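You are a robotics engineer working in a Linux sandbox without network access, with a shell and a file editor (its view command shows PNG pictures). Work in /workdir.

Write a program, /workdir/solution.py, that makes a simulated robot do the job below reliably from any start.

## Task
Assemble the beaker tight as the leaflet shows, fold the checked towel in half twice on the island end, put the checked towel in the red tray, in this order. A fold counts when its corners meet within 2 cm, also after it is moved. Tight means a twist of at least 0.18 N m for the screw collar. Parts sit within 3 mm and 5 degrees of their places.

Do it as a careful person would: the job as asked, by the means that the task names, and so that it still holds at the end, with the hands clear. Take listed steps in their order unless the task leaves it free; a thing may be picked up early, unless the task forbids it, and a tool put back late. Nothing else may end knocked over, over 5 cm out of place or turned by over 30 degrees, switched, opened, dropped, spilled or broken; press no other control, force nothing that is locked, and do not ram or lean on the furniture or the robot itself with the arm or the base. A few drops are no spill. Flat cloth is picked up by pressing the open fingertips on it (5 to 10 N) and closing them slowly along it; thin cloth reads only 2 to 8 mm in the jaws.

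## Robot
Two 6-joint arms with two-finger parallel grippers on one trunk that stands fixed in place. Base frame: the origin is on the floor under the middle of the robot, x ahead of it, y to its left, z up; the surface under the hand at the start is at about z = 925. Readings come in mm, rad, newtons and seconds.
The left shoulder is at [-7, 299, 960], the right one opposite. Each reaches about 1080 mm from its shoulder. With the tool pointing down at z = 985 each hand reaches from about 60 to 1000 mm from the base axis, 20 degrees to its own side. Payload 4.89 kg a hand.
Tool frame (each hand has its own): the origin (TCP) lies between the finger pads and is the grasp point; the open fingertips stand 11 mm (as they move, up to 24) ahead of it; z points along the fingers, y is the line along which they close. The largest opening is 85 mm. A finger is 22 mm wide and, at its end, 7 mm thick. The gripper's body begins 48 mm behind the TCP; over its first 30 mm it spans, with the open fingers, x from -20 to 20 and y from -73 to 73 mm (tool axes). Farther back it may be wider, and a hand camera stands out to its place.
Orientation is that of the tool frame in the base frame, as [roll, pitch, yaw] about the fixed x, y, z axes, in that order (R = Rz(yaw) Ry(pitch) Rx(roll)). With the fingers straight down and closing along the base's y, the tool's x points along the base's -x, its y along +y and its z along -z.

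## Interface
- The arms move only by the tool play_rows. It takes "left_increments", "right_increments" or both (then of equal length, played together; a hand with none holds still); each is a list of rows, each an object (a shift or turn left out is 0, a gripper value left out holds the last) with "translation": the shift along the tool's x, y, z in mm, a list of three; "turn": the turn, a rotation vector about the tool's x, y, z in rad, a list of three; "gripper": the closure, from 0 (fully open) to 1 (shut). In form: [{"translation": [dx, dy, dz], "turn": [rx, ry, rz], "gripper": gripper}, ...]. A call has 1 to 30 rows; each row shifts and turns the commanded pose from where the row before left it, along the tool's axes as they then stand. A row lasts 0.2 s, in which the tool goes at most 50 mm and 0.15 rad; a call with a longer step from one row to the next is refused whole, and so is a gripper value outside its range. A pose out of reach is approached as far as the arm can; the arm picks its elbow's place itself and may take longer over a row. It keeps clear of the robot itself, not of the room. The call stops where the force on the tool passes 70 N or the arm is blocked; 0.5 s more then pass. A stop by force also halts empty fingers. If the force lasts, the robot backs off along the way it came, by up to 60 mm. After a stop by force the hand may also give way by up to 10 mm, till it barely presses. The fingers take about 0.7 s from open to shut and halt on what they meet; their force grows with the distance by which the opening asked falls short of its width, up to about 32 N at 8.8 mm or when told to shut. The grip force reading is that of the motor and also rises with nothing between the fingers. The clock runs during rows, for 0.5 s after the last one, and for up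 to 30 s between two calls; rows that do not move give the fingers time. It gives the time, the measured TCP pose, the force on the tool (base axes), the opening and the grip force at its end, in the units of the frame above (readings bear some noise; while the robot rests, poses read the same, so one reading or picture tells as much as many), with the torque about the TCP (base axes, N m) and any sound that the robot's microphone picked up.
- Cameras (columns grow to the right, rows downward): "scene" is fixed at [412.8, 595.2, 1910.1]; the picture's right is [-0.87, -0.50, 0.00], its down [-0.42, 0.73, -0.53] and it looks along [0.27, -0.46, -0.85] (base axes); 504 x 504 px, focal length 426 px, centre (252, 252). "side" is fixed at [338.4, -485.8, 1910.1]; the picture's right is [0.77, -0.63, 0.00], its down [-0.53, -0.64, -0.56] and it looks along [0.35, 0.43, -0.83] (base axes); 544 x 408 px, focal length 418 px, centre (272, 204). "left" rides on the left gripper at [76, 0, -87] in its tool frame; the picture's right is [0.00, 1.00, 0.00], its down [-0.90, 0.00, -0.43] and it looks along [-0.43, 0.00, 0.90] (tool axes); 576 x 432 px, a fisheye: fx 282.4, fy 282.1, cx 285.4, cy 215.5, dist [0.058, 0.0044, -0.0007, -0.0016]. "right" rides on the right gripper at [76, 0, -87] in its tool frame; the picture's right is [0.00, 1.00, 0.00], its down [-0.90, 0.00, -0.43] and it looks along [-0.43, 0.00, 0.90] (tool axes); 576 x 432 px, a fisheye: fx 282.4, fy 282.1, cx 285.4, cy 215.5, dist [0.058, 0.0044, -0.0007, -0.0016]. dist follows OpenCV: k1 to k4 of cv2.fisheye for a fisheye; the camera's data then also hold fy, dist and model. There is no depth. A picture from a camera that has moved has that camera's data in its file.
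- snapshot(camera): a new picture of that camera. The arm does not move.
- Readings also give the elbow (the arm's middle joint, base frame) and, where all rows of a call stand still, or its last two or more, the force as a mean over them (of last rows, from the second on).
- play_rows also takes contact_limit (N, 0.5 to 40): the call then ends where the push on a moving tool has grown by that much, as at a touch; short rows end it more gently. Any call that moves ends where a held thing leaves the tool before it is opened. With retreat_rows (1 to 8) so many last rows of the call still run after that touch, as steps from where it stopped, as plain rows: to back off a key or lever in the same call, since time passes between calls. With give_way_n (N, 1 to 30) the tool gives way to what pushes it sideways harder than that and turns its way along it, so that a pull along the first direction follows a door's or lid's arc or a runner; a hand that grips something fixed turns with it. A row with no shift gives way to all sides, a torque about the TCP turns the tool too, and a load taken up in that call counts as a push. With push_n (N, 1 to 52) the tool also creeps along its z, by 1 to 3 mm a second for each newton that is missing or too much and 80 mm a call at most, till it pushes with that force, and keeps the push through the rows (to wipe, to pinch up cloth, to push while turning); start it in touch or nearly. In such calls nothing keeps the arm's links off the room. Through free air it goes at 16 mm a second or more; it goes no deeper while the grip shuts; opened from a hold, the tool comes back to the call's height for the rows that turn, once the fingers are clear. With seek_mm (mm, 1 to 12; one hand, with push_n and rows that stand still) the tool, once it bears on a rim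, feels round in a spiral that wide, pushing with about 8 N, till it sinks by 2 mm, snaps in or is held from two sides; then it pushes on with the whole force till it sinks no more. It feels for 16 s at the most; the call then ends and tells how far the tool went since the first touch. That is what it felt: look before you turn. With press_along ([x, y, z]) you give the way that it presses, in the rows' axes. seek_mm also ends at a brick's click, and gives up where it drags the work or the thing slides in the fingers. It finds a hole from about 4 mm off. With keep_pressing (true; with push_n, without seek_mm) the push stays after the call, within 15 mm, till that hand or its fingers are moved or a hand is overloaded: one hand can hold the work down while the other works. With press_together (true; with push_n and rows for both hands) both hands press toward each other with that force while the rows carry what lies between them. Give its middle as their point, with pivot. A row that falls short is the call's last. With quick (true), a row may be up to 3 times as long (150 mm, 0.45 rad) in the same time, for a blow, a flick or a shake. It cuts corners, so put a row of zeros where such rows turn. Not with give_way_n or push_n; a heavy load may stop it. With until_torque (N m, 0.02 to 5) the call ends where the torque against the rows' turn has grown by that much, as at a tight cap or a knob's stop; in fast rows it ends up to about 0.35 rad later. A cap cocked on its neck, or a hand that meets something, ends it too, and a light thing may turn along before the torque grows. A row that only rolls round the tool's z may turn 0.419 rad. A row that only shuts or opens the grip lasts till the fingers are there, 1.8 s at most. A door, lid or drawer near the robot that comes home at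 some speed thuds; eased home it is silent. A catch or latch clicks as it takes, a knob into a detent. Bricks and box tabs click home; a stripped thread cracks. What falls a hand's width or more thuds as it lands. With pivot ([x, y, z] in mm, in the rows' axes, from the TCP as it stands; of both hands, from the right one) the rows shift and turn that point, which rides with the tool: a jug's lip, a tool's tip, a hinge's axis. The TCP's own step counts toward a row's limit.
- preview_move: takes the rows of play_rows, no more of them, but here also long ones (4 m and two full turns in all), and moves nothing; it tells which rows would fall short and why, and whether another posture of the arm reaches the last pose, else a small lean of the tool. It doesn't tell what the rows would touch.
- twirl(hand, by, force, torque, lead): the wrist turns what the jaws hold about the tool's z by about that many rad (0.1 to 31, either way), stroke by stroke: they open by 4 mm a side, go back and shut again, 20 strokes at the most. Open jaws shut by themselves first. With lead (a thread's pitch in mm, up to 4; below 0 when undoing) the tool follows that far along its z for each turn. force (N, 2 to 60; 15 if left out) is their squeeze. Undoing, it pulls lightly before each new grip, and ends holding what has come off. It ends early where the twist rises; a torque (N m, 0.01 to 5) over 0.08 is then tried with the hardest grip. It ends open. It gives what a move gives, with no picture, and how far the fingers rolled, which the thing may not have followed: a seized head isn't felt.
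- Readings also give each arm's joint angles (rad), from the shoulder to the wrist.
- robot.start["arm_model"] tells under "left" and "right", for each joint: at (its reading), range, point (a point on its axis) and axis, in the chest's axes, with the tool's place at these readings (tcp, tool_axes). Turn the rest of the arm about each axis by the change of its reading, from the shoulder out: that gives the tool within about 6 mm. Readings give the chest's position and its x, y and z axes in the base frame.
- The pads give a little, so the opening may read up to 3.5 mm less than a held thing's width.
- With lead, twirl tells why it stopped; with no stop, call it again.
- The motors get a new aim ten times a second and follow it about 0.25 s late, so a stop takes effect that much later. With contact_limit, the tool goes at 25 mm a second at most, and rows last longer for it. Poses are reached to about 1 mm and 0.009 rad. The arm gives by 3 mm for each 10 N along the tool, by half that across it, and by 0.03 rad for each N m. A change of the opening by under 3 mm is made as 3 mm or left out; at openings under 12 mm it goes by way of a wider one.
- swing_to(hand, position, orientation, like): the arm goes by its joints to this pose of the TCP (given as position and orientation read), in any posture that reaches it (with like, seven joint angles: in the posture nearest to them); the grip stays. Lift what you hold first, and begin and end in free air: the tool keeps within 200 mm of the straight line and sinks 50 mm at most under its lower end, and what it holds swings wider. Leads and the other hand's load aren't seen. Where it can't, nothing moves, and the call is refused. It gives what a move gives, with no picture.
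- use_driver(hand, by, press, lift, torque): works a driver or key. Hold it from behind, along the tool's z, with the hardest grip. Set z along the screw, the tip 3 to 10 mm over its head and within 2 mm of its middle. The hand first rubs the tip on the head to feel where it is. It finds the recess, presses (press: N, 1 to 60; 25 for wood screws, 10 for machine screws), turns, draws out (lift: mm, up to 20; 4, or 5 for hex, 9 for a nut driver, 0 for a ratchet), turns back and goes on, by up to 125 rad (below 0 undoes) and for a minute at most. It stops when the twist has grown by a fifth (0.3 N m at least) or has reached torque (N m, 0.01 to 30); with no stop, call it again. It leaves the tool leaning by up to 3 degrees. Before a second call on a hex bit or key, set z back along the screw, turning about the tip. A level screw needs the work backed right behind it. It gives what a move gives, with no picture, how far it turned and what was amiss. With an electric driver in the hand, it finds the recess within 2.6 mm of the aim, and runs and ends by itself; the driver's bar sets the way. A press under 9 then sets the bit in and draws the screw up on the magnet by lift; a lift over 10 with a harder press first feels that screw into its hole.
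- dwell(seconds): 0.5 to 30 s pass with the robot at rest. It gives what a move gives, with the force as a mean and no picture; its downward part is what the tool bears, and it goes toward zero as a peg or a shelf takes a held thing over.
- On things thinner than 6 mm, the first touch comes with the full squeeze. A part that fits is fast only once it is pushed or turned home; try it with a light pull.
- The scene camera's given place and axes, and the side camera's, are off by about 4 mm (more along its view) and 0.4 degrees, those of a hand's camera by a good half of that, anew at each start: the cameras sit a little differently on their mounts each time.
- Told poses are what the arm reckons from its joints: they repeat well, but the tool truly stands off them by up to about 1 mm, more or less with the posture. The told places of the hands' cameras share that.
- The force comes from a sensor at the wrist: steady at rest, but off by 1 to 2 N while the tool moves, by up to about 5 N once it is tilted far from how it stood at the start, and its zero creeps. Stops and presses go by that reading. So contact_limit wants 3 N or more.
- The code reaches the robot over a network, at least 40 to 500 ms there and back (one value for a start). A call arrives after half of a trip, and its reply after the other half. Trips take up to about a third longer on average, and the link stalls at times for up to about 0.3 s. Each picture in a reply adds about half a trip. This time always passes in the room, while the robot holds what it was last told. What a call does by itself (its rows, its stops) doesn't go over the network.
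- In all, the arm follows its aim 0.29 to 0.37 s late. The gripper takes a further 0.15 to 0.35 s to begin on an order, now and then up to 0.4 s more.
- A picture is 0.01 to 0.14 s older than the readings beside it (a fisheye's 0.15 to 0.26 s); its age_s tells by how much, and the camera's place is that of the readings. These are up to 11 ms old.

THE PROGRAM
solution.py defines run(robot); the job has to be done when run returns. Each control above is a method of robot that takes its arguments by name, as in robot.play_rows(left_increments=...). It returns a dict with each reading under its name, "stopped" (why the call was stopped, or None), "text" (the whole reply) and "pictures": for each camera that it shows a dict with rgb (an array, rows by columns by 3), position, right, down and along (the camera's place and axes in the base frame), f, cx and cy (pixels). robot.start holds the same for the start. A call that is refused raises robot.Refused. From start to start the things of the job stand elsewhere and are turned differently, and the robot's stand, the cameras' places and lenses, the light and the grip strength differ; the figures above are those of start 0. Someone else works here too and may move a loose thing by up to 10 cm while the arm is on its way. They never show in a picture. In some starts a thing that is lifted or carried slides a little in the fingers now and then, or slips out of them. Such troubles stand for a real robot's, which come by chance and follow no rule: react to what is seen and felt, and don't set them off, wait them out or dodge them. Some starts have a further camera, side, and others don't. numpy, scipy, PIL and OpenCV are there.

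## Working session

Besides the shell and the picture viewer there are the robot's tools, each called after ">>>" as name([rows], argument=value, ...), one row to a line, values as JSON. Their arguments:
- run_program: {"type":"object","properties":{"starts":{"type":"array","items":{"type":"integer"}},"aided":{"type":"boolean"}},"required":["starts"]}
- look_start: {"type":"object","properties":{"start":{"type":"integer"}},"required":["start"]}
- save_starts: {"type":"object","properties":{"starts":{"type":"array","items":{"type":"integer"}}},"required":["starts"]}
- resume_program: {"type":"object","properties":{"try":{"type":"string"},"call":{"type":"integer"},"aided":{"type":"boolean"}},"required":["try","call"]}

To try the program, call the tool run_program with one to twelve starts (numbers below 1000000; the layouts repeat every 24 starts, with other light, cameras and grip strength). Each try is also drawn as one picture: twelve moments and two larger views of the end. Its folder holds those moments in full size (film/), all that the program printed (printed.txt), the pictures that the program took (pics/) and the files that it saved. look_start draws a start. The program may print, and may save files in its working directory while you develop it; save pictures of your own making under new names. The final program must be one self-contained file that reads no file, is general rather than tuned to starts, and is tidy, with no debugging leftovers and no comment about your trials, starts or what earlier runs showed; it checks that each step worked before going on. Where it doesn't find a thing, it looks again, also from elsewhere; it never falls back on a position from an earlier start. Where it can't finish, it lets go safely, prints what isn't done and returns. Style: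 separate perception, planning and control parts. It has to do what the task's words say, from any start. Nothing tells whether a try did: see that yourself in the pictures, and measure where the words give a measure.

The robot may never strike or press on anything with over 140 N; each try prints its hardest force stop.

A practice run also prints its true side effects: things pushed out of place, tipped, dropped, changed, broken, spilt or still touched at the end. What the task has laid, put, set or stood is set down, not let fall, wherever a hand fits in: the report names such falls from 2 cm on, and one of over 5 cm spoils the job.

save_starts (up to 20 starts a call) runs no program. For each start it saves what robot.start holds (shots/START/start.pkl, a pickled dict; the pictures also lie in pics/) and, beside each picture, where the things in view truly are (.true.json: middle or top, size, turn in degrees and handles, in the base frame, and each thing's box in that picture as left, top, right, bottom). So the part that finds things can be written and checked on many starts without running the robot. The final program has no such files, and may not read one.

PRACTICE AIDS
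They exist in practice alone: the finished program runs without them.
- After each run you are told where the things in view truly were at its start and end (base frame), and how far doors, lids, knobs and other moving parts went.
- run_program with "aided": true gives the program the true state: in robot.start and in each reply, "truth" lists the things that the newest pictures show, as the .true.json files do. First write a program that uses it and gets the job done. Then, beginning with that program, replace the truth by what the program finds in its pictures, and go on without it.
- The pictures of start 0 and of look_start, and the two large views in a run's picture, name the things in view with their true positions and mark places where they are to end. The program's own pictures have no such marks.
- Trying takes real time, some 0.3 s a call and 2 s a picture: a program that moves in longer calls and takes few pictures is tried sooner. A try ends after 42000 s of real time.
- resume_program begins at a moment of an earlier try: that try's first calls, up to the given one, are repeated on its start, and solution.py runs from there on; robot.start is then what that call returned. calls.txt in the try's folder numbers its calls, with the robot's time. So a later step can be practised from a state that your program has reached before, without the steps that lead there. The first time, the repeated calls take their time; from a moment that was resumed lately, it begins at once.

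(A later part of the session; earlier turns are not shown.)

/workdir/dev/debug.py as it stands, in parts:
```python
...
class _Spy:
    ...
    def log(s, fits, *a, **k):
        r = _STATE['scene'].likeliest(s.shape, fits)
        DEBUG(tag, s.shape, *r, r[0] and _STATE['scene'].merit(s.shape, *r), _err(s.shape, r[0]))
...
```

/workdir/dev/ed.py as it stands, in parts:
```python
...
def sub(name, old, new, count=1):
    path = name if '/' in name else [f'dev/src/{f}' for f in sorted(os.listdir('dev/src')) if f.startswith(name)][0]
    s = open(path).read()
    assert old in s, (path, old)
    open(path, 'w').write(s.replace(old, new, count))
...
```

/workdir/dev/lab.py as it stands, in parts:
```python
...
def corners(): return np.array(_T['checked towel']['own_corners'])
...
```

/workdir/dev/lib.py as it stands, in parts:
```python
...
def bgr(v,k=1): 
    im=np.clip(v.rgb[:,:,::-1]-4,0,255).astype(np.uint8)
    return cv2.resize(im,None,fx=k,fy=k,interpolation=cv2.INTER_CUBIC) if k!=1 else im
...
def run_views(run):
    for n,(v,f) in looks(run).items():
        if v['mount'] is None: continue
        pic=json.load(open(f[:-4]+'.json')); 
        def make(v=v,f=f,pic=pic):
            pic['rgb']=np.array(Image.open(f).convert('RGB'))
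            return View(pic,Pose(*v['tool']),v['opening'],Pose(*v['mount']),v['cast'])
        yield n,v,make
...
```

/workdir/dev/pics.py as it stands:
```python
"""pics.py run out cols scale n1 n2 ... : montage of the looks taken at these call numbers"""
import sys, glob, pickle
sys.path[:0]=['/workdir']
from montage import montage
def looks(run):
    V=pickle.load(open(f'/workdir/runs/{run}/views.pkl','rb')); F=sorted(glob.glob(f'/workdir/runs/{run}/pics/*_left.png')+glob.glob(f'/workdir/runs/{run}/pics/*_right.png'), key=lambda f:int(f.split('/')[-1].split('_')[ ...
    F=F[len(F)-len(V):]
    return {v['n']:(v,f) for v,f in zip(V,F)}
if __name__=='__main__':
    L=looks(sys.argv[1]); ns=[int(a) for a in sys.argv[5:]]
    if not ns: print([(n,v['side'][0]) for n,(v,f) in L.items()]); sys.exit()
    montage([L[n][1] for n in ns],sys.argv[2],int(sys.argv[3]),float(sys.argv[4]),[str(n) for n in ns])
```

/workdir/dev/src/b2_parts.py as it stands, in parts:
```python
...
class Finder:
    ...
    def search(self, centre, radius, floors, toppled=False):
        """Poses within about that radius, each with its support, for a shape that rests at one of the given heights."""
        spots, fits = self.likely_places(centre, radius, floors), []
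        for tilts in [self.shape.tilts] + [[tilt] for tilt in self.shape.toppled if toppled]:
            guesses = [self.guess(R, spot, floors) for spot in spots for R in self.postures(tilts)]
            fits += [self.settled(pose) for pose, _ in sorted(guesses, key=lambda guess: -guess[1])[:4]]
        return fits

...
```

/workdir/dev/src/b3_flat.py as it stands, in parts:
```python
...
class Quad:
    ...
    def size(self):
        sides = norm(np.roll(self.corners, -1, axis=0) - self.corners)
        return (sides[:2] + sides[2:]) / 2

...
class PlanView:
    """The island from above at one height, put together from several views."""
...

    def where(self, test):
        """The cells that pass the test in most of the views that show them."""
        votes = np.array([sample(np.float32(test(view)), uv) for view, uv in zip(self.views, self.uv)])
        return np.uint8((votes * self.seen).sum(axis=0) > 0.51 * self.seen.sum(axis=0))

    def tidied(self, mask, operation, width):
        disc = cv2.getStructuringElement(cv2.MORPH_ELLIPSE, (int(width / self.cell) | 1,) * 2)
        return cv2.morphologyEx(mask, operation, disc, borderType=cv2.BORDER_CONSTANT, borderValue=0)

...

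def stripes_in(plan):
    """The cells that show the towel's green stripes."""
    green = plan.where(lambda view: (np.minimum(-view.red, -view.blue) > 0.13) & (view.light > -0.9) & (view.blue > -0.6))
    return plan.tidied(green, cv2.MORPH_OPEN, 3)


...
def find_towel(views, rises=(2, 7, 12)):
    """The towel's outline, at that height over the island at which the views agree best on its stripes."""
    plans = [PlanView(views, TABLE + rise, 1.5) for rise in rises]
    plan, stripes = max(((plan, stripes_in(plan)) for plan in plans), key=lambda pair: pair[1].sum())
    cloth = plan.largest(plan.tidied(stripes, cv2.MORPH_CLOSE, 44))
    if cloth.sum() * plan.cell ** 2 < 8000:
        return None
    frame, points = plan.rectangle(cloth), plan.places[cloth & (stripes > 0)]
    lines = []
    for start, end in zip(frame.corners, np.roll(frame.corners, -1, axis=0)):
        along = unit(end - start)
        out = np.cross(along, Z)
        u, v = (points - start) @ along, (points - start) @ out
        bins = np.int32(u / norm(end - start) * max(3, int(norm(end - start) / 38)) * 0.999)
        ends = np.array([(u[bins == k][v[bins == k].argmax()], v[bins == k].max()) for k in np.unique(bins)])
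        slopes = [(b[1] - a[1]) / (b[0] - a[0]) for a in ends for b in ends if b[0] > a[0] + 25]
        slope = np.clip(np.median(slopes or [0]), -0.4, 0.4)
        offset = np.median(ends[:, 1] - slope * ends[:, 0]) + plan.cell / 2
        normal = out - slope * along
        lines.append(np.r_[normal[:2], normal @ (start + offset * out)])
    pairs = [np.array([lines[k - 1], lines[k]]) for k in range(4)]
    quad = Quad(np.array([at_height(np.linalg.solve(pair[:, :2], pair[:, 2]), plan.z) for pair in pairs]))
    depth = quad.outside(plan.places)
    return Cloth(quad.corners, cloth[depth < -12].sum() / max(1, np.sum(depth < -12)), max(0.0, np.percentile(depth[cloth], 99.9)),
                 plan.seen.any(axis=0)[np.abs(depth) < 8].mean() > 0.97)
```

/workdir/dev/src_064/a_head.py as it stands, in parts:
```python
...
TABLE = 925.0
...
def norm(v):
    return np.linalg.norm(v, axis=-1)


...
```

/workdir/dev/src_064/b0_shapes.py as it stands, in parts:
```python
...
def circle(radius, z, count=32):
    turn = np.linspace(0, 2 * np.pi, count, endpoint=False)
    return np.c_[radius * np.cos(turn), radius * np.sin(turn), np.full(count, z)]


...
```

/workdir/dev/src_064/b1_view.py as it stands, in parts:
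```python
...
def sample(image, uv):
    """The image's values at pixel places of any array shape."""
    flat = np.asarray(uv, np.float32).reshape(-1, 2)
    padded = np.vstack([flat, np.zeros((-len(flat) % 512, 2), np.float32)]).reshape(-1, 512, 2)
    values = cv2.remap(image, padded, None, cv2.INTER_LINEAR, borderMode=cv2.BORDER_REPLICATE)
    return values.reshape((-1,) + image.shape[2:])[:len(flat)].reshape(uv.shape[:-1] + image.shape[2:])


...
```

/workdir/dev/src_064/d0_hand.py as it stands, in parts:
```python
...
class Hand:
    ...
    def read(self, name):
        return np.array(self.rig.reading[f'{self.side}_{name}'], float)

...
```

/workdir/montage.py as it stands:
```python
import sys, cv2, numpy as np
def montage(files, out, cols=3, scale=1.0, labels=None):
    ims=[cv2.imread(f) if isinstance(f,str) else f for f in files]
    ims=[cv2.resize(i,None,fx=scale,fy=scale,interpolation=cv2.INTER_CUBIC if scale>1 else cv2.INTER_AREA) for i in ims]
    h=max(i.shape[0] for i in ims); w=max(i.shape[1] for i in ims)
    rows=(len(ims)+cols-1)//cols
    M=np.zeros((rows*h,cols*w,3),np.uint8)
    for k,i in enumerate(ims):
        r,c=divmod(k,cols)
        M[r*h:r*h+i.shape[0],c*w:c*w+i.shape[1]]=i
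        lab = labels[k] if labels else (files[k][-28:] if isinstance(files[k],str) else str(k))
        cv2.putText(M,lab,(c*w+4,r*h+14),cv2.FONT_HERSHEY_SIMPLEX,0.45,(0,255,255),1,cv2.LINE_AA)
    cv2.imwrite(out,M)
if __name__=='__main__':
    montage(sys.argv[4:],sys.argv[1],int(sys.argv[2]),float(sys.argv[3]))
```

```bash
cd /workdir && cat > dev/t40.py <<'EOF'
exec(open('/workdir/dev/lib.py').read())
L={n:(v,m) for n,v,m in run_views('069_start30')}
print(list(L))
views=[L[26][1](),L[29][1]()]
ims=[bgr(v) for v in views]
plan=PlanView(views,TABLE+2,1.5)
test=lambda view: (np.minimum(-view.red, -view.blue) > 0.13) & (view.light > -0.9) & (view.blue > -0.6)
votes=[sample(np.float32(test(v)),uv)*s for v,uv,s in zip(views,plan.uv,plan.seen)]
m=np.dstack([votes[0],votes[1],plan.seen[0]*0.2+plan.seen[1]*0.2])[::-1,::-1]
m=np.uint8(255*m)[100:450,250:750]
print([v.camera.p for v in views])
top=np.hstack(ims); m=cv2.resize(m,(top.shape[1],int(m.shape[0]*top.shape[1]/m.shape[1])))
cv2.imwrite('/workdir/v/a.png',np.vstack([top,m]))
EOF
python dev/t40.py
```

```text
[11, 14, 17, 20, 23, 26, 29]
[array([ 468.93, -261.15, 1309.41]), array([ 468.43,   80.09, 1308.76])]
```

View /workdir/v/a.png

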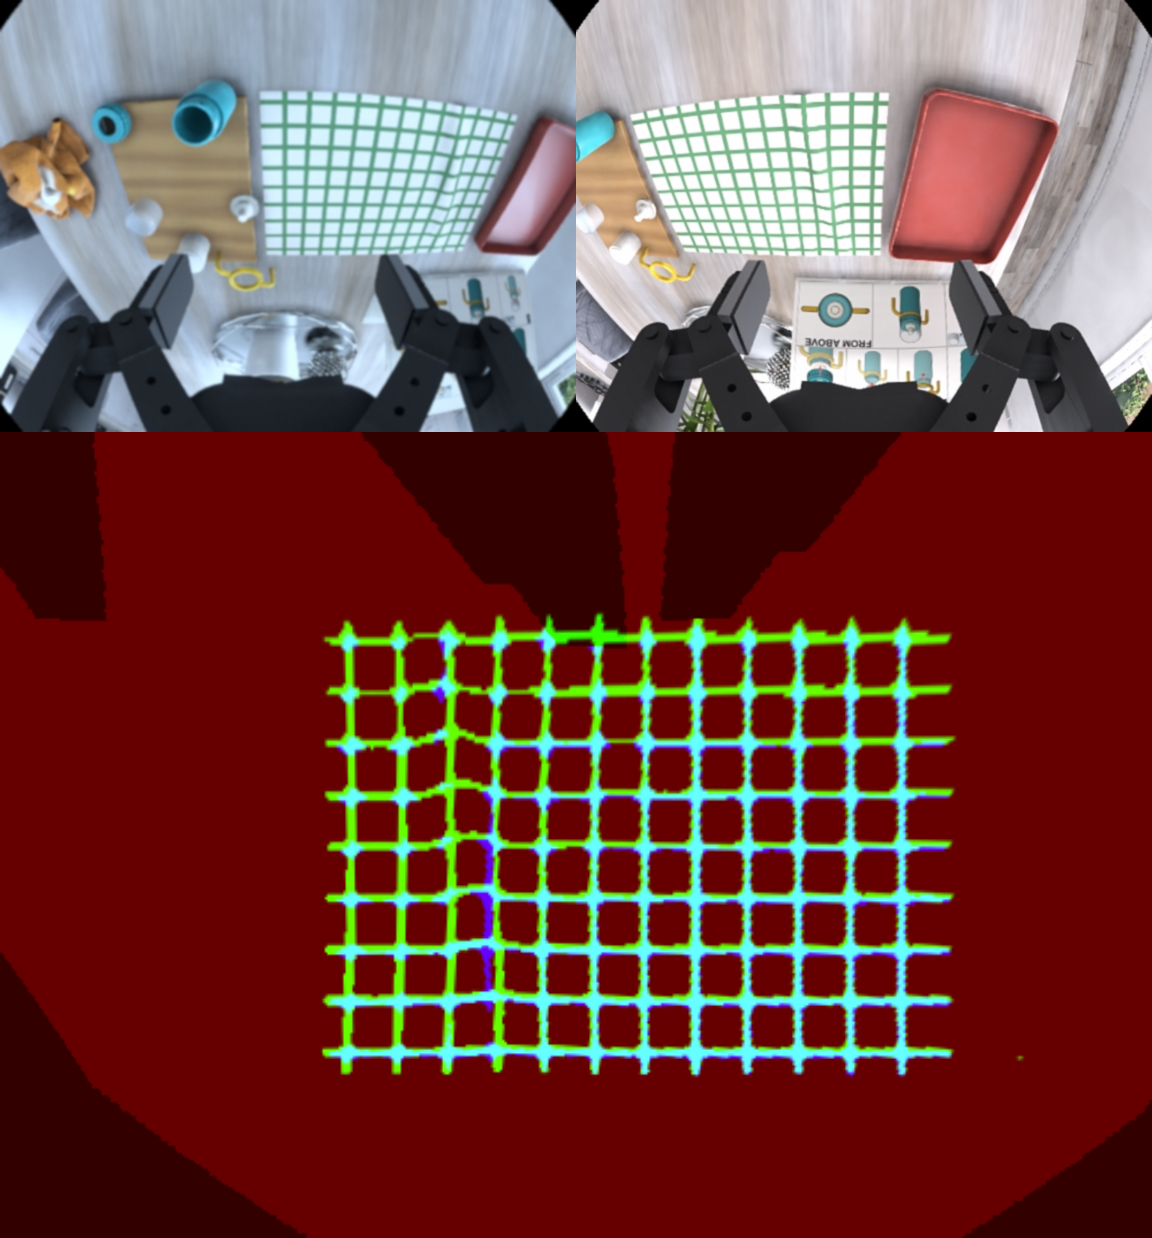

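```bash
cd /workdir && cat dev/ed.py && python - <<'EOF'
import sys; sys.path.insert(0,'dev')
from ed import *
sub('b3','''    def where(self, test):
        """The cells that pass the test in most of the views that show them."""
        votes = np.array([sample(np.float32(test(view)), uv) for view, uv in zip(self.views, self.uv)])
        return np.uint8((votes * self.seen).sum(axis=0) > 0.51 * self.seen.sum(axis=0))
''','''    def where(self, test, nearest=False):
        """The cells that pass the test in most of the views that show them, or else in the nearest of these."""
        votes = np.array([sample(np.float32(test(view)), uv) for view, uv in zip(self.views, self.uv)])
        voting = self.seen
        if nearest:
            nearness = self.seen / np.array([norm(self.places - view.camera.p) for view in self.views])
            voting = self.seen & (nearness == nearness.max(axis=0))
        return np.uint8((votes * voting).sum(axis=0) > 0.51 * voting.sum(axis=0))
''')
sub('b3','''def stripes_in(plan):
    """The cells that show the towel's green stripes."""
    green = plan.where(lambda view: (np.minimum(-view.red, -view.blue) > 0.13) & (view.light > -0.9) & (view.blue > -0.6))
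    return plan.tidied(green, cv2.MORPH_OPEN, 3)
''','''def stripes_in(plan, nearest=False):
    """The cells that show the towel's green stripes."""
    def green(view):
        return (np.minimum(-view.red, -view.blue) > 0.13) & (view.light > -0.9) & (view.blue > -0.6)

    return plan.tidied(plan.where(green, nearest), cv2.MORPH_OPEN, 3)
''')
sub('b3','''    plans = [PlanView(views, TABLE + rise, 1.5) for rise in rises]
    plan, stripes = max(((plan, stripes_in(plan)) for plan in plans), key=lambda pair: pair[1].sum())
''','''    plan = max((PlanView(views, TABLE + rise, 1.5) for rise in rises), key=lambda plan: stripes_in(plan).sum())
    stripes = stripes_in(plan, nearest=True)
''')
EOF
cat > dev/t41.py <<'EOF'
exec(open('/workdir/dev/lib.py').read())
import re
from multiprocessing import Pool
def one(d):
    out=[]
    try: L={n:(v,m) for n,v,m in run_views(d.split('/')[-1])}
    except Exception as e: return out
    lines=open(d+'/log.txt').read().splitlines()
    for i,l in enumerate(lines):
        if l[12:].startswith('survey folds'):
            n=int(l.split()[0]); ks=[k for k in L if k<=n][-2:]
            if lines[i-1][12:].strip().startswith('towel'): continue
            old=l[12:].split()[2]; osz=re.search(r'size \[(.*?)\]',l).group(1); ost=re.search(r'fill (\S+) stray (\S+)',l).groups()
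            views=[L[k][1]() for k in ks]; t=find_towel(views)
            T=L[ks[-1]][0]['truth'].get('checked towel')
            e=oe=''
            if t and T:
                C=np.array(T['own_corners'])[:,:2]; oc=np.array(eval(re.search(r'(\[\[.*?\]\])',l).group(1)))
                e=max(norm(t.corners[:,:2]-c).min() for c in C).round(); oe=max(norm(oc-c).min() for c in C).round()
            out.append(f"{d.split('/')[-1]} {n} old {old} [{osz}] {ost} e{oe} | new {t and t.folds} {t and t.size.round()} {t and round(t.fill,2)} {t and round(t.stray)} e{e}")
    return out
ds=sorted(d for r in sys.argv[1:] for d in glob.glob(f'/workdir/runs/{r}_start*'))
with Pool(8) as p:
    for o in p.map(one,ds):
        for l in o: print(l)
EOF
nproc; time python dev/t41.py 064 069
```

```text
import os; os.chdir('/workdir')
def sub(name, old, new, count=1):
    path = name if '/' in name else [f'dev/src/{f}' for f in sorted(os.listdir('dev/src')) if f.startswith(name)][0]
    s = open(path).read()
    assert old in s, (path, old)
    open(path, 'w').write(s.replace(old, new, count))
def between(name, first, after, new):
    """replace from the text first up to (not including) the text after (None: the end)"""
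    path = name if '/' in name else [f'dev/src/{f}' for f in sorted(os.listdir('dev/src')) if f.startswith(name)][0]
    s = open(path).read()
    a = s.index(first); b = len(s) if after is None else s.index(after, a + 1)
    open(path, 'w').write(s[:a] + new + s[b:])
2
064_start11 349 old 0 [294.5 399.1] ('1.00', '0') e16.0 | new 0 [297. 398.] 1.0 0 e21.0
064_start11 382 old 1 [147.  414.2] ('0.99', '0') e6.0 | new 1 [149. 413.] 0.99 0 e6.0
064_start11 413 old 2 [146.3 207.4] ('0.99', '0') e9.0 | new 2 [148. 207.] 0.99 0 e7.0
064_start11 458 old 2 [198.3 146.4] ('1.00', '4') e13.0 | new 2 [207. 146.] 0.99 0 e13.0
064_start25 269 old 0 [294.8 406. ] ('1.00', '0') e7.0 | new 0 [297. 409.] 1.0 0 e4.0
064_start25 303 old 1 [145.7 416.5] ('1.00', '0') e3.0 | new 1 [148. 417.] 0.99 0 e3.0
064_start25 331 old 2 [144.5 206.5] ('0.98', '0') e4.0 | new 2 [150. 204.] 0.99 0 e4.0
064_start25 376 old None [183.1 147.4] ('0.99', '6') e27.0 | new 2 [206. 148.] 0.99 0 e16.0
064_start26 327 old 0 [295.3 403.9] ('0.99', '0') e10.0 | new 0 [296. 408.] 1.0 0 e6.0
064_start26 362 old 1 [147.2 417.7] ('0.99', '0') e4.0 | new 1 [148. 417.] 0.99 0 e5.0
064_start26 391 old 2 [147.7 207.5] ('0.99', '0') e5.0 | new 2 [152. 205.] 1.0 0 e7.0
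064_start26 434 old 2 [203.6 146.8] ('0.99', '0') e7.0 | new 2 [211. 147.] 0.99 0 e10.0
064_start27 311 old 0 [295.5 407.6] ('1.00', '0') e8.0 | new 0 [297. 408.] 1.0 0 e7.0
064_start27 349 old 1 [147.4 418.4] ('0.99', '0') e4.0 | new 1 [149. 417.] 0.99 0 e4.0
064_start27 377 old 2 [150.5 207.3] ('0.98', '0') e4.0 | new 2 [151. 207.] 1.0 0 e3.0
064_start27 428 old None [180.4 137. ] ('0.99', '12') e10.0 | new 2 [210. 154.] 0.98 4 e13.0
064_start29 361 old 0 [293.4 405.9] ('1.00', '0') e11.0 | new 0 [298. 409.] 1.0 0 e3.0
064_start29 396 old 1 [147.4 416.5] ('0.99', '0') e4.0 | new 1 [148. 417.] 1.0 0 e6.0
064_start29 424 old 2 [146.7 208.1] ('0.98', '1') e4.0 | new 2 [152. 207.] 0.99 0 e4.0
064_start31 294 old 0 [296.7 408.8] ('1.00', '0') e5.0 | new 0 [299. 409.] 1.0 0 e5.0
064_start31 328 old 1 [148.7 416.8] ('0.99', '0') e4.0 | new 1 [150. 417.] 0.99 0 e7.0
064_start31 356 old 2 [149.5 206.4] ('1.00', '0') e4.0 | new 2 [150. 202.] 1.0 3 e5.0
064_start31 401 old None [178.4 145.9] ('0.98', '0') e5.0 | new 2 [207. 148.] 0.99 0 e8.0
064_start34 433 old 0 [294.2 400. ] ('1.00', '0') e14.0 | new 0 [296. 399.] 1.0 0 e21.0
064_start34 467 old 1 [146.4 415. ] ('0.99', '0') e5.0 | new 1 [148. 416.] 0.99 0 e4.0
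064_start34 495 old 2 [147.  208.4] ('0.97', '0') e9.0 | new 2 [150. 208.] 1.0 0 e9.0
064_start34 541 old 2 [206.3 146.4] ('0.97', '0') e9.0 | new 2 [210. 148.] 0.99 0 e14.0
064_start36 472 old 0 [295.4 403.2] ('1.00', '0') e12.0 | new 0 [297. 405.] 1.0 0 e7.0
064_start36 505 old 1 [145.3 413.4] ('1.00', '0') e9.0 | new 1 [147. 415.] 1.0 0 e11.0
064_start36 538 old 2 [146.7 207.2] ('0.98', '0') e4.0 | new 2 [150. 206.] 1.0 0 e4.0
064_start36 582 old None [179.4 144.6] ('0.96', '0') e5.0 | new 2 [208. 145.] 0.98 0 e8.0
064_start37 319 old 0 [297.8 406.9] ('1.00', '0') e4.0 | new 0 [299. 410.] 1.0 0 e3.0
064_start37 352 old 1 [148.4 418.4] ('0.99', '0') e4.0 | new 1 [149. 418.] 0.99 0 e3.0
064_start37 381 old 2 [148.8 203.3] ('0.96', '0') e20.0 | new 2 [150. 196.] 1.0 7 e18.0
064_start37 445 old None [173.2 149.3] ('0.98', '7') e35.0 | new 2 [199. 144.] 1.0 0 e27.0
064_start9 295 old 0 [296.1 406. ] ('1.00', '0') e9.0 | new 0 [297. 408.] 1.0 0 e4.0
064_start9 330 old 1 [147.8 417. ] ('0.99', '0') e4.0 | new 1 [148. 417.] 0.99 0 e4.0
064_start9 359 old 2 [148.  208.9] ('0.97', '0') e9.0 | new 2 [151. 206.] 1.0 0 e6.0
064_start9 403 old 2 [201.9 147.5] ('0.97', '0') e11.0 | new 2 [206. 146.] 0.98 0 e4.0
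069_start25 23 old 0 [295.  404.5] ('1.00', '0') e9.0 | new 0 [298. 410.] 1.0 0 e6.0
069_start25 58 old 1 [145.7 415.7] ('0.99', '0') e6.0 | new 1 [148. 417.] 1.0 0 e4.0
069_start25 87 old 1 [146.7 407. ] ('0.99', '0') e27.0 | new 1 [148. 413.] 0.99 0 e10.0
069_start25 112 old 1 [145.4 404.9] ('0.98', '0') e19.0 | new 1 [148. 413.] 0.99 0 e10.0
069_start25 140 old 1 [145.2 410.7] ('0.98', '0') e18.0 | new 1 [148. 414.] 0.99 0 e11.0
069_start25 164 old 1 [146.6 406.9] ('0.98', '0') e23.0 | new 1 [148. 415.] 0.99 0 e11.0
069_start25 188 old 1 [145.3 407.9] ('0.98', '0') e18.0 | new 1 [148. 413.] 1.0 0 e11.0
069_start25 212 old 1 [145.6 407.1] ('1.00', '0') e15.0 | new 1 [148. 406.] 1.0 0 e15.0
069_start25 240 old 1 [146.1 404.1] ('1.00', '0') e18.0 | new 1 [148. 410.] 1.0 0 e10.0
069_start25 272 old None [146.7 178.3] ('0.93', '4') e44.0 | new None [148. 185.] 0.97 3 e44.0
069_start27 23 old 0 [296.1 406.5] ('1.00', '0') e12.0 | new 0 [298. 408.] 1.0 0 e9.0
069_start27 58 old 1 [148.3 418.6] ('0.99', '0') e5.0 | new 1 [149. 417.] 1.0 0 e5.0
069_start27 87 old 2 [148.4 208.6] ('0.99', '0') e4.0 | new 2 [154. 206.] 1.0 0 e3.0
069_start28 23 old 0 [295.9 407.5] ('1.00', '0') e3.0 | new 0 [297. 409.] 1.0 0 e3.0
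069_start28 57 old 1 [147.6 416.2] ('0.99', '0') e4.0 | new 1 [148. 418.] 0.99 0 e5.0
069_start28 83 old 1 [147.2 414.4] ('0.99', '0') e18.0 | new 1 [148. 414.] 0.99 0 e17.0
069_start28 111 old 2 [150.5 206.1] ('0.97', '15') e58.0 | new None [162. 218.] 1.0 3 e82.0
069_start28 142 old 2 [149.6 209.8] ('1.00', '13') e63.0 | new 2 [159. 218.] 1.0 5 e81.0
069_start28 167 old 2 [150.9 207. ] ('1.00', '15') e62.0 | new 2 [159. 219.] 1.0 4 e83.0
069_start28 192 old 2 [150.7 204.5] ('0.98', '14') e62.0 | new 2 [156. 220.] 1.0 5 e80.0
069_start28 217 old 2 [151.3 206.1] ('0.98', '16') e62.0 | new 2 [159. 219.] 1.0 3 e83.0
069_start28 242 old 2 [150.8 205.1] ('0.97', '16') e61.0 | new 2 [159. 219.] 1.0 4 e83.0
069_start28 267 old 2 [149.2 204.1] ('0.99', '16') e59.0 | new 2 [159. 219.] 1.0 5 e81.0
069_start29 23 old 0 [293.6 403.5] ('1.00', '0') e10.0 | new 0 [297. 406.] 1.0 0 e10.0
069_start29 58 old 1 [145.4 413.1] ('1.00', '0') e7.0 | new 1 [150. 418.] 0.99 0 e5.0
069_start29 86 old 2 [148.3 206.4] ('0.97', '0') e8.0 | new 2 [154. 203.] 1.0 2 e5.0
069_start30 29 old None [290.5 389.3] ('1.00', '3') e26.0 | new 0 [295. 397.] 1.0 2 e26.0
069_start32 23 old 0 [295.7 401.2] ('1.00', '1') e11.0 | new 0 [298. 411.] 1.0 0 e3.0
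069_start32 61 old 1 [147.8 418.6] ('0.99', '0') e4.0 | new 1 [149. 419.] 0.99 0 e3.0
069_start32 86 old 1 [147.7 419.6] ('0.99', '0') e12.0 | new 1 [148. 418.] 0.99 0 e12.0
069_start32 110 old 1 [147.7 419.3] ('0.99', '0') e11.0 | new 1 [148. 420.] 0.99 0 e11.0
069_start32 138 old 2 [152.7 206.6] ('1.00', '0') e3.0 | new 2 [154. 203.] 1.0 2 e6.0
069_start33 29 old 0 [294.3 406.5] ('1.00', '0') e9.0 | new 0 [296. 407.] 1.0 0 e7.0
069_start33 63 old 1 [147.7 415.5] ('0.99', '0') e6.0 | new 1 [150. 416.] 0.99 0 e6.0
069_start33 88 old 1 [147.  415.5] ('0.99', '0') e5.0 | new 1 [148. 415.] 0.99 0 e5.0
069_start33 117 old 2 [145.9 208.7] ('0.99', '0') e5.0 | new 2 [152. 208.] 1.0 0 e4.0
069_start35 29 old 0 [294.8 405.8] ('0.99', '0') e6.0 | new 0 [296. 406.] 0.99 0 e8.0
069_start35 64 old 1 [146.6 419.2] ('0.99', '0') e4.0 | new 1 [149. 418.] 0.99 0 e1.0
069_start35 93 old 2 [149.3 206.6] ('0.97', '0') e7.0 | new 2 [152. 205.] 1.0 0 e7.0
069_start36 29 old 0 [293.8 405.5] ('1.00', '0') e8.0 | new 0 [297. 403.] 1.0 0 e11.0
069_start36 63 old 1 [145.5 415.4] ('0.99', '0') e4.0 | new 1 [149. 414.] 0.99 0 e7.0
069_start36 91 old 1 [144.1 415.3] ('0.99', '0') e5.0 | new 1 [148. 414.] 0.99 0 e9.0
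069_start36 119 old 2 [148.2 207.7] ('0.99', '0') e4.0 | new 2 [150. 206.] 0.99 0 e4.0
069_start37 23 old 0 [298.5 408.4] ('1.00', '0') e4.0 | new 0 [298. 411.] 1.0 0 e2.0
069_start37 59 old 1 [149.  416.7] ('1.00', '0') e4.0 | new 1 [149. 418.] 0.99 0 e5.0
069_start37 87 old 2 [148.9 207.6] ('1.00', '0') e7.0 | new 2 [150. 208.] 0.99 0 e5.0
real	0m14.623s
user	0m26.533s
sys	0m2.186s
```

```bash
cd /workdir && cat > dev/t40.py <<'EOF'
exec(open('/workdir/dev/lib.py').read())
rows=[]
for run,n in (('069_start30',29),('064_start11',349),('064_start34',433)):
    L={k:(v,m) for k,v,m in run_views(run)}; ks=[k for k in L if k<=n][-2:]
    views=[L[k][1]() for k in ks]; t=find_towel(views); C=np.array(L[ks[-1]][0]['truth']['checked towel']['own_corners'])
    print(run, [(c-C[np.argmin(norm(C-c))])[:2].round().tolist() for c in t.corners], C[:,2])
    plan=PlanView(views,TABLE+2,1.0,t.centre-[190,250,0],t.centre+[190,250,0])
    row=[]
    for v,uv,s in zip(views,plan.uv,plan.seen):
        g=sample(np.float32(np.minimum(-v.red,-v.blue)),uv)*s
        im=np.dstack([g>0.13,np.clip(g/0.3,0,1),g>0.07]).astype(np.float32)
        im=np.uint8(255*im)
        for c in C: cv2.circle(im,tuple(np.int32((c-plan.places[0,0])[[1,0]])),3,(255,255,0),-1)
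        row.append(im[::-1,::-1][:379,:499])
    rows.append(np.hstack(row))
cv2.imwrite('/workdir/v/a.png',np.vstack(rows))
EOF
python dev/t40.py
```

```text
069_start30 [[-1.0, -2.0], [-9.0, 25.0], [0.0, -4.0], [0.0, -3.0]] [926. 926. 926. 926.]
064_start11 [[1.0, -5.0], [-5.0, 21.0], [-3.0, -7.0], [-4.0, -3.0]] [926. 926. 926. 926.]
064_start34 [[-3.0, -2.0], [-8.0, 19.0], [-3.0, -7.0], [-2.0, -1.0]] [926. 926. 926. 926.]
```

View /workdir/v/a.png

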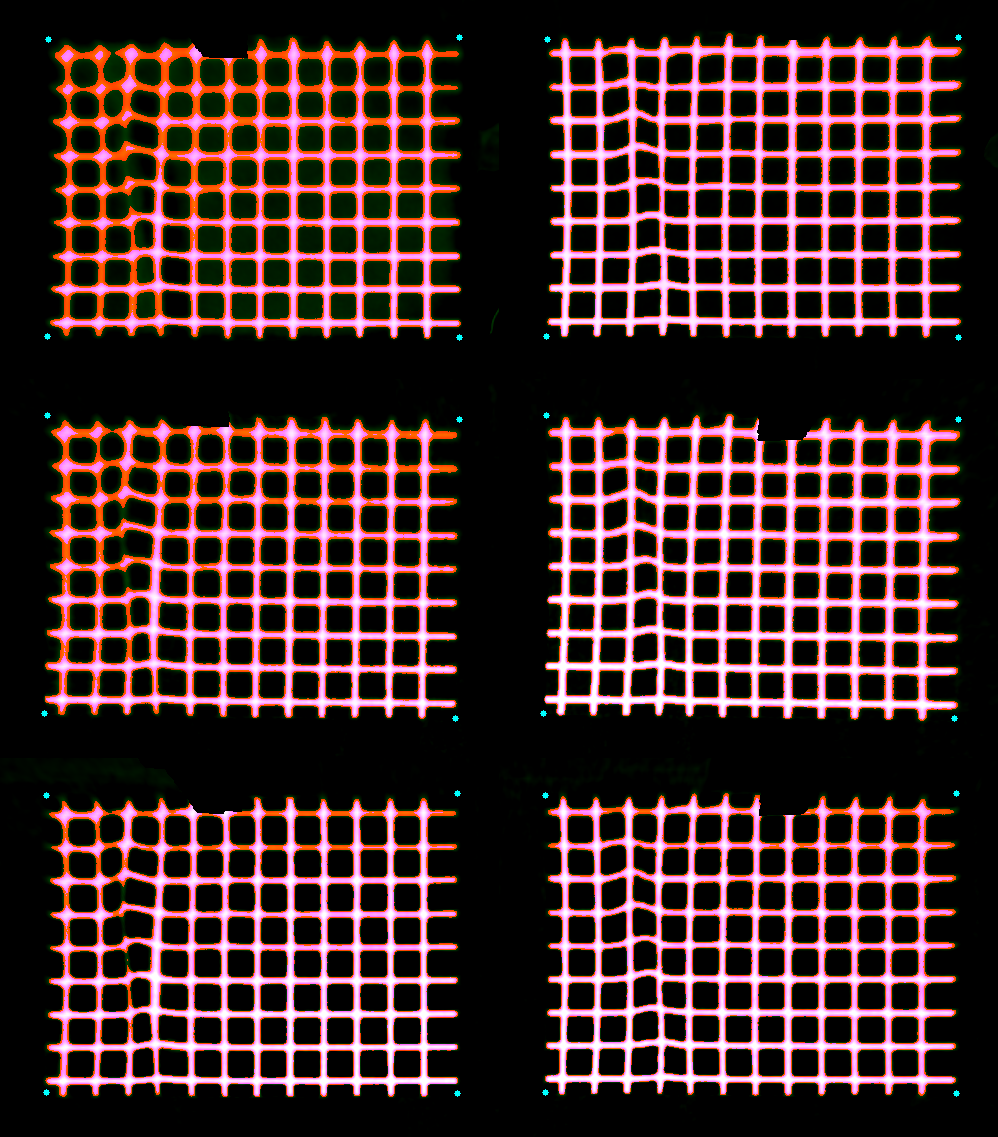

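```bash
cd /workdir && python - <<'EOF'
import sys; sys.path.insert(0,'dev')
from ed import *
sub('b3','np.minimum(-view.red, -view.blue) > 0.13','np.minimum(-view.red, -view.blue) > 0.09')
EOF
python dev/t41.py 064 068 069 070 | awk '{print $1,$2,$4,$(NF-7),$(NF-6),$(NF-5),$(NF-4),$(NF-3),$(NF-2),$(NF-1),$NF}' | sed 's/start//' | column -c 200 | head -70
```

```text
bash: column: command not found
```

```bash
cd /workdir && python dev/t41.py 064 069 070 | sed 's/start//; s/ old \([^ ]*\) .*) \(e[0-9]*\).*| new/ \1 \2 >/; s/\. */ /2; s/\.0$//' | paste - - - | cut -c1-190
```

```text
064_11 349 0 e16 > 0 [298. 407 ] 1.0 0 e5	064_11 382 1 e6 > 1 [151. 416 ] 0.99 0 e9	064_11 413 2 e9 > 2 [152. 208 ] 1.0 0 e9
064_11 458 2 e13 > 2 [208. 147 ] 0.99 0 e12	064_25 269 0 e7 > 0 [300. 410 ] 1.0 0 e5	064_25 303 1 e3 > 1 [151. 418 ] 0.99 0 e4
064_25 331 2 e4 > 2 [153. 204 ] 1.0 1 e7	064_25 376 None e27 > 2 [207. 148 ] 0.99 0 e17	064_26 327 0 e10 > 0 [299. 411 ] 1.0 0 e4
064_26 362 1 e4 > 1 [150. 419 ] 0.99 0 e5	064_26 391 2 e5 > 2 [154. 206 ] 1.0 0 e5	064_26 434 2 e7 > 2 [212. 147 ] 0.99 0 e8
064_27 311 0 e8 > 0 [299. 410 ] 1.0 0 e5	064_27 349 1 e4 > 1 [151. 420 ] 1.0 0 e7	064_27 377 2 e4 > 2 [151. 206 ] 1.0 1 e4
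064_27 428 None e10 > 2 [212. 154 ] 1.0 5 e12	064_29 361 0 e11 > 0 [299. 412 ] 1.0 0 e3	064_29 396 1 e4 > 1 [151. 419 ] 0.99 0 e5
064_29 424 2 e4 > 2 [154. 205 ] 1.0 4 e10	064_31 294 0 e5 > 0 [301. 410 ] 1.0 0 e4	064_31 328 1 e4 > 1 [151. 418 ] 1.0 0 e9
064_31 356 2 e4 > 2 [153. 205 ] 1.0 1 e8	064_31 401 None e5 > 2 [203. 152 ] 1.0 0 e7	064_34 433 0 e14 > 0 [298. 409 ] 1.0 0 e6
064_34 467 1 e5 > 1 [149. 417 ] 0.99 0 e5	064_34 495 2 e9 > 2 [153. 207 ] 1.0 1 e12	064_34 541 2 e9 > 2 [211. 148 ] 0.99 0 e15
064_36 472 0 e12 > 0 [300. 408 ] 1.0 0 e4	064_36 505 1 e9 > 1 [149. 417 ] 0.99 0 e12	064_36 538 2 e4 > 2 [152. 210 ] 1.0 0 e5
064_36 582 None e5 > 2 [207. 146 ] 0.98 0 e7	064_37 319 0 e4 > 0 [300. 411 ] 1.0 0 e2	064_37 352 1 e4 > 1 [151. 419 ] 0.99 0 e4
064_37 381 2 e20 > 2 [152. 200 ] 1.0 4 e23	064_37 445 None e35 > 2 [199. 145 ] 0.99 0 e27	064_9 295 0 e9 > 0 [300. 410 ] 1.0 0 e4
064_9 330 1 e4 > 1 [152. 418 ] 0.99 0 e4	064_9 359 2 e9 > 2 [153. 207 ] 1.0 0 e7	064_9 403 2 e11 > 2 [206. 147 ] 0.98 0 e7
069_25 23 0 e9 > 0 [300. 410 ] 1.0 0 e5	069_25 58 1 e6 > 1 [151. 419 ] 0.99 0 e3	069_25 87 1 e27 > 1 [149. 416 ] 0.99 0 e11
069_25 112 1 e19 > 1 [149. 412 ] 1.0 0 e12	069_25 140 1 e18 > 1 [149. 416 ] 0.99 0 e12	069_25 164 1 e23 > 1 [150. 417 ] 0.99 0 e12
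069_25 188 1 e18 > 1 [150. 416 ] 0.99 0 e11	069_25 212 1 e15 > 1 [150. 412 ] 1.0 0 e8	069_25 240 1 e18 > 1 [150. 411 ] 1.0 0 e10
069_25 272 None e44 > 2 [154. 186 ] 0.98 3 e45	069_27 23 0 e12 > 0 [299. 410 ] 1.0 0 e5	069_27 58 1 e5 > 1 [150. 420 ] 0.99 0 e6
069_27 87 2 e4 > 2 [154. 205 ] 1.0 1 e4	069_28 23 0 e3 > 0 [300. 410 ] 1.0 0 e3	069_28 57 1 e4 > 1 [150. 419 ] 0.99 0 e5
069_28 83 1 e18 > 1 [149. 416 ] 0.99 0 e18	069_28 111 2 e58 > 2 [160. 220 ] 1.0 14 e83	069_28 142 2 e63 > None [159. 221 ] 1.0 13 e83
069_28 167 2 e62 > None [159. 222 ] 1.0 13 e87	069_28 192 2 e62 > None [161. 220 ] 1.0 11 e86	069_28 217 2 e62 > None [159. 222 ] 1.0 13 e85
069_28 242 2 e61 > None [158. 221 ] 1.0 14 e83	069_28 267 2 e59 > None [159. 221 ] 1.0 13 e85	069_29 23 0 e10 > 0 [300. 411 ] 1.0 0 e4
069_29 58 1 e7 > 1 [151. 418 ] 0.99 0 e6	069_29 86 2 e8 > 2 [155. 204 ] 1.0 3 e5	069_30 29 None e26 > 0 [298. 406 ] 1.0 0 e9
069_32 23 0 e11 > 0 [300. 414 ] 1.0 0 e3	069_32 61 1 e4 > 1 [150. 420 ] 0.99 0 e4	069_32 86 1 e12 > 1 [149. 420 ] 0.99 0 e12
069_32 110 1 e11 > 1 [149. 420 ] 0.99 0 e13	069_32 138 2 e3 > 2 [153. 210 ] 1.0 0 e6	069_33 29 0 e9 > 0 [299. 408 ] 1.0 0 e4
069_33 63 1 e6 > 1 [150. 417 ] 0.99 0 e6	069_33 88 1 e5 > 1 [150. 416 ] 0.99 0 e6	069_33 117 2 e5 > 2 [153. 207 ] 1.0 0 e3
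069_35 29 0 e6 > 0 [300. 409 ] 1.0 0 e3	069_35 64 1 e4 > 1 [152. 419 ] 0.99 0 e4	069_35 93 2 e7 > 2 [154. 204 ] 1.0 1 e4
069_36 29 0 e8 > 0 [300. 407 ] 1.0 0 e6	069_36 63 1 e4 > 1 [151. 416 ] 0.99 0 e8	069_36 91 1 e5 > 1 [150. 417 ] 0.99 0 e10
069_36 119 2 e4 > 2 [153. 204 ] 1.0 3 e9	069_37 23 0 e4 > 0 [299. 411 ] 1.0 0 e2	069_37 59 1 e4 > 1 [151. 419 ] 0.99 0 e5
069_37 87 2 e7 > 2 [153. 206 ] 1.0 1 e9	070_25 51 0 e7 > 0 [300. 410 ] 1.0 0 e5	070_25 84 1 e3 > 1 [150. 418 ] 1.0 0 e5
070_25 161 1 e9 > 1 [151. 411 ] 0.99 0 e10	070_25 189 2 e10 > 2 [153. 206 ] 0.99 1 e11	070_28 53 0 e3 > 0 [300. 411 ] 1.0 0 e2
070_28 87 1 e4 > 1 [151. 419 ] 0.99 0 e8	070_28 166 1 e10 > 1 [151. 410 ] 0.99 0 e11	070_28 194 2 e8 > 2 [154. 207 ] 0.99 0 e9
070_32 53 0 e8 > 0 [299. 411 ] 1.0 0 e3	070_32 91 1 e4 > 1 [151. 418 ] 0.99 0 e6	070_32 168 1 e10 > 1 [151. 407 ] 0.99 0 e13
070_32 197 2 e14 > 2 [153. 209 ] 0.99 0 e16	070_33 58 0 e9 > 0 [299. 408 ] 1.0 0 e5	070_33 92 1 e6 > 1 [150. 419 ] 0.99 0 e8
070_33 172 1 e8 > 1 [150. 411 ] 0.99 0 e9	070_33 200 None e87 > None [166. 224 ] 0.99 9 e94	070_36 74 0 e9 > 0 [300. 408 ] 1.0 0 e7
070_36 108 1 e6 > 1 [151. 418 ] 0.99 0 e5	070_36 185 1 e9 > 1 [151. 407 ] 1.0 0 e15	070_36 215 2 e10 > 2 [156. 206 ] 0.99 0 e11
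070_37 51 0 e3 > 0 [299. 411 ] 1.0 0 e2	070_37 87 1 e3 > 1 [152. 418 ] 0.99 0 e6	070_37 165 1 e11 > 1 [152. 409 ] 0.99 0 e15
070_37 195 2 e25 > 2 [154. 205 ] 1.0 1 e22	070_49 51 0 e11 > 0 [299. 414 ] 1.0 0 e3	070_49 84 1 e5 > 1 [150. 422 ] 1.0 0 e6
070_49 163 1 e9 > 1 [150. 411 ] 0.99 0 e14	070_49 193 2 e22 > 2 [155. 203 ] 1.0 2 e25	070_50 58 0 e21 > 0 [300. 412 ] 1.0 0 e3
070_50 91 1 e7 > 1 [149. 421 ] 0.99 0 e6	070_50 172 1 e18 > 1 [149. 414 ] 0.99 0 e13	070_50 201 2 e60 > 2 [156. 204 ] 1.0 9 e69
```

```bash
cd /workdir && grep -h "pinch right" runs/06[4-9]_*/log.txt runs/070_*/log.txt | awk '{for(i=1;i<=NF;i++) if($i=="right"||$i=="left") printf "%s ", $(i+1); printf "| "}'; echo; grep -h "pinch left" runs/06[4-8]_*/log.txt | awk '{printf "%s ", $5}'; echo; grep -h "  carry" runs/064_start{9,25,37}/log.txt | cut -c1-110
```

```text
4.40 2.80 | 3.30 3.60 | 2.80 3.20 | 4.30 3.60 | 4.50 3.90 | 6.70 | 3.60 4.00 | 3.10 2.70 | 6.70 | 4.40 3.10 | 4.00 4.30 | 3.60 4.00 | 2.60 3.30 | 3.30 | 4.00 | 5.00 | 4.30 | 3.60 | 10.60 | 3.10 4.10 | 3.60 3.60 | 4.50 4.50 | 7.60 | 2.90 2.90 | 7.90 | 7.60 | 4.00 4.00 | 3.40 3.40 | 4.00 3.60 | 4.30 4.00 | 3.30 3.60 | 3.60 3.60 | 3.20 3.20 | 4.00 4.00 | 3.60 3.60 | 4.30 3.60 | 3.20 3.50 | 3.10 2.40 | 
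6.40 5.00 6.40 6.70 6.80 7.10 4.30 7.20 
 312  595.7   carry 2.80 [ 575.3 -114.5   23.4] 2.80 [581.8 267.8  24.3]
 314  603.6   carry 2.80 [ 311.6 -108.7   23. ] 2.80 [318.3 273.6  21.8]
 315  607.9   carry 2.80 [ 439.4 -111.4  114.4] 2.80 [446.  270.6 113.2]
 320  615.0   carry 3.20 [ 532.2 -113.8    8.1] 2.80 [533.6 269.6   8.2]
 344  664.3   carry 6.80 [504.1 -93.   36.1]
 345  666.9   carry 6.80 [ 502.7 -155.    33.2]
 346  672.4   carry 6.80 [503.8  30.5 165.9]
 349  680.0   carry 6.80 [503.6 188.3  11.1]
 388  767.7   carry 4.40 [269.1   6.8  26.9]
 389  773.9   carry 4.40 [457.5   5.9 287.9]
 394  791.7   carry 4.40 [604.1 464.7  14.4]
 286  610.4   carry 2.60 [ 611.7 -178.    22.9] 2.60 [606.2 204.4  24.2]
 287  616.8   carry 2.60 [ 389.5 -182.3   23.9] 2.60 [384.1 200.5  22.3]
 288  621.3   carry 2.60 [ 516.  -178.9  113.1] 2.60 [510.6 203.1 114.2]
 293  629.8   carry 2.60 [ 611.8 -179.1    9.3] 2.60 [603.5 203.2   8.4]
 316  682.6   carry 5.00 [ 582.8 -159.6   34.8]
 317  685.2   carry 5.00 [ 584.7 -220.6   33.7]
 318  691.0   carry 5.00 [577.4 -35.5 165.7]
 321  699.1   carry 5.00 [577.9 119.6  13.3]
 361  795.2   carry 4.30 [318.8   8.9  27.4]
 362  801.7   carry 4.30 [507.2   9.  286.7]
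 367  820.4   carry 4.30 [623.1 422.8  14.7]
 335  613.0   carry 2.40 [ 632.4 -128.1   23.2] 2.90 [633.4 253.   23.5]
 336  619.4   carry 2.40 [ 398.  -126.    21.7] 2.90 [398.4 255.   21.6]
 337  623.7   carry 2.40 [ 525.5 -127.3  114.6] 2.90 [526.  253.3 113.8]
 342  630.7   carry 2.40 [ 620.6 -129.3    8.5] 2.90 [613.2 249.8   8.4]
 365  676.9   carry 4.30 [ 596.1 -114.2   35.2]
 366  679.4   carry 4.30 [ 598.8 -174.6   33.4]
 367  684.8   carry 4.30 [594.3  11.6 165.5]
 370  692.1   carry 4.30 [588.9 164.7  12.7]
 430  829.2   carry 4.00 [318.4   3.3  29. ]
 431  835.4   carry 4.00 [507.5   2.6 287.8]
 436  853.2   carry 4.80 [609.5 436.9  13.3]
```

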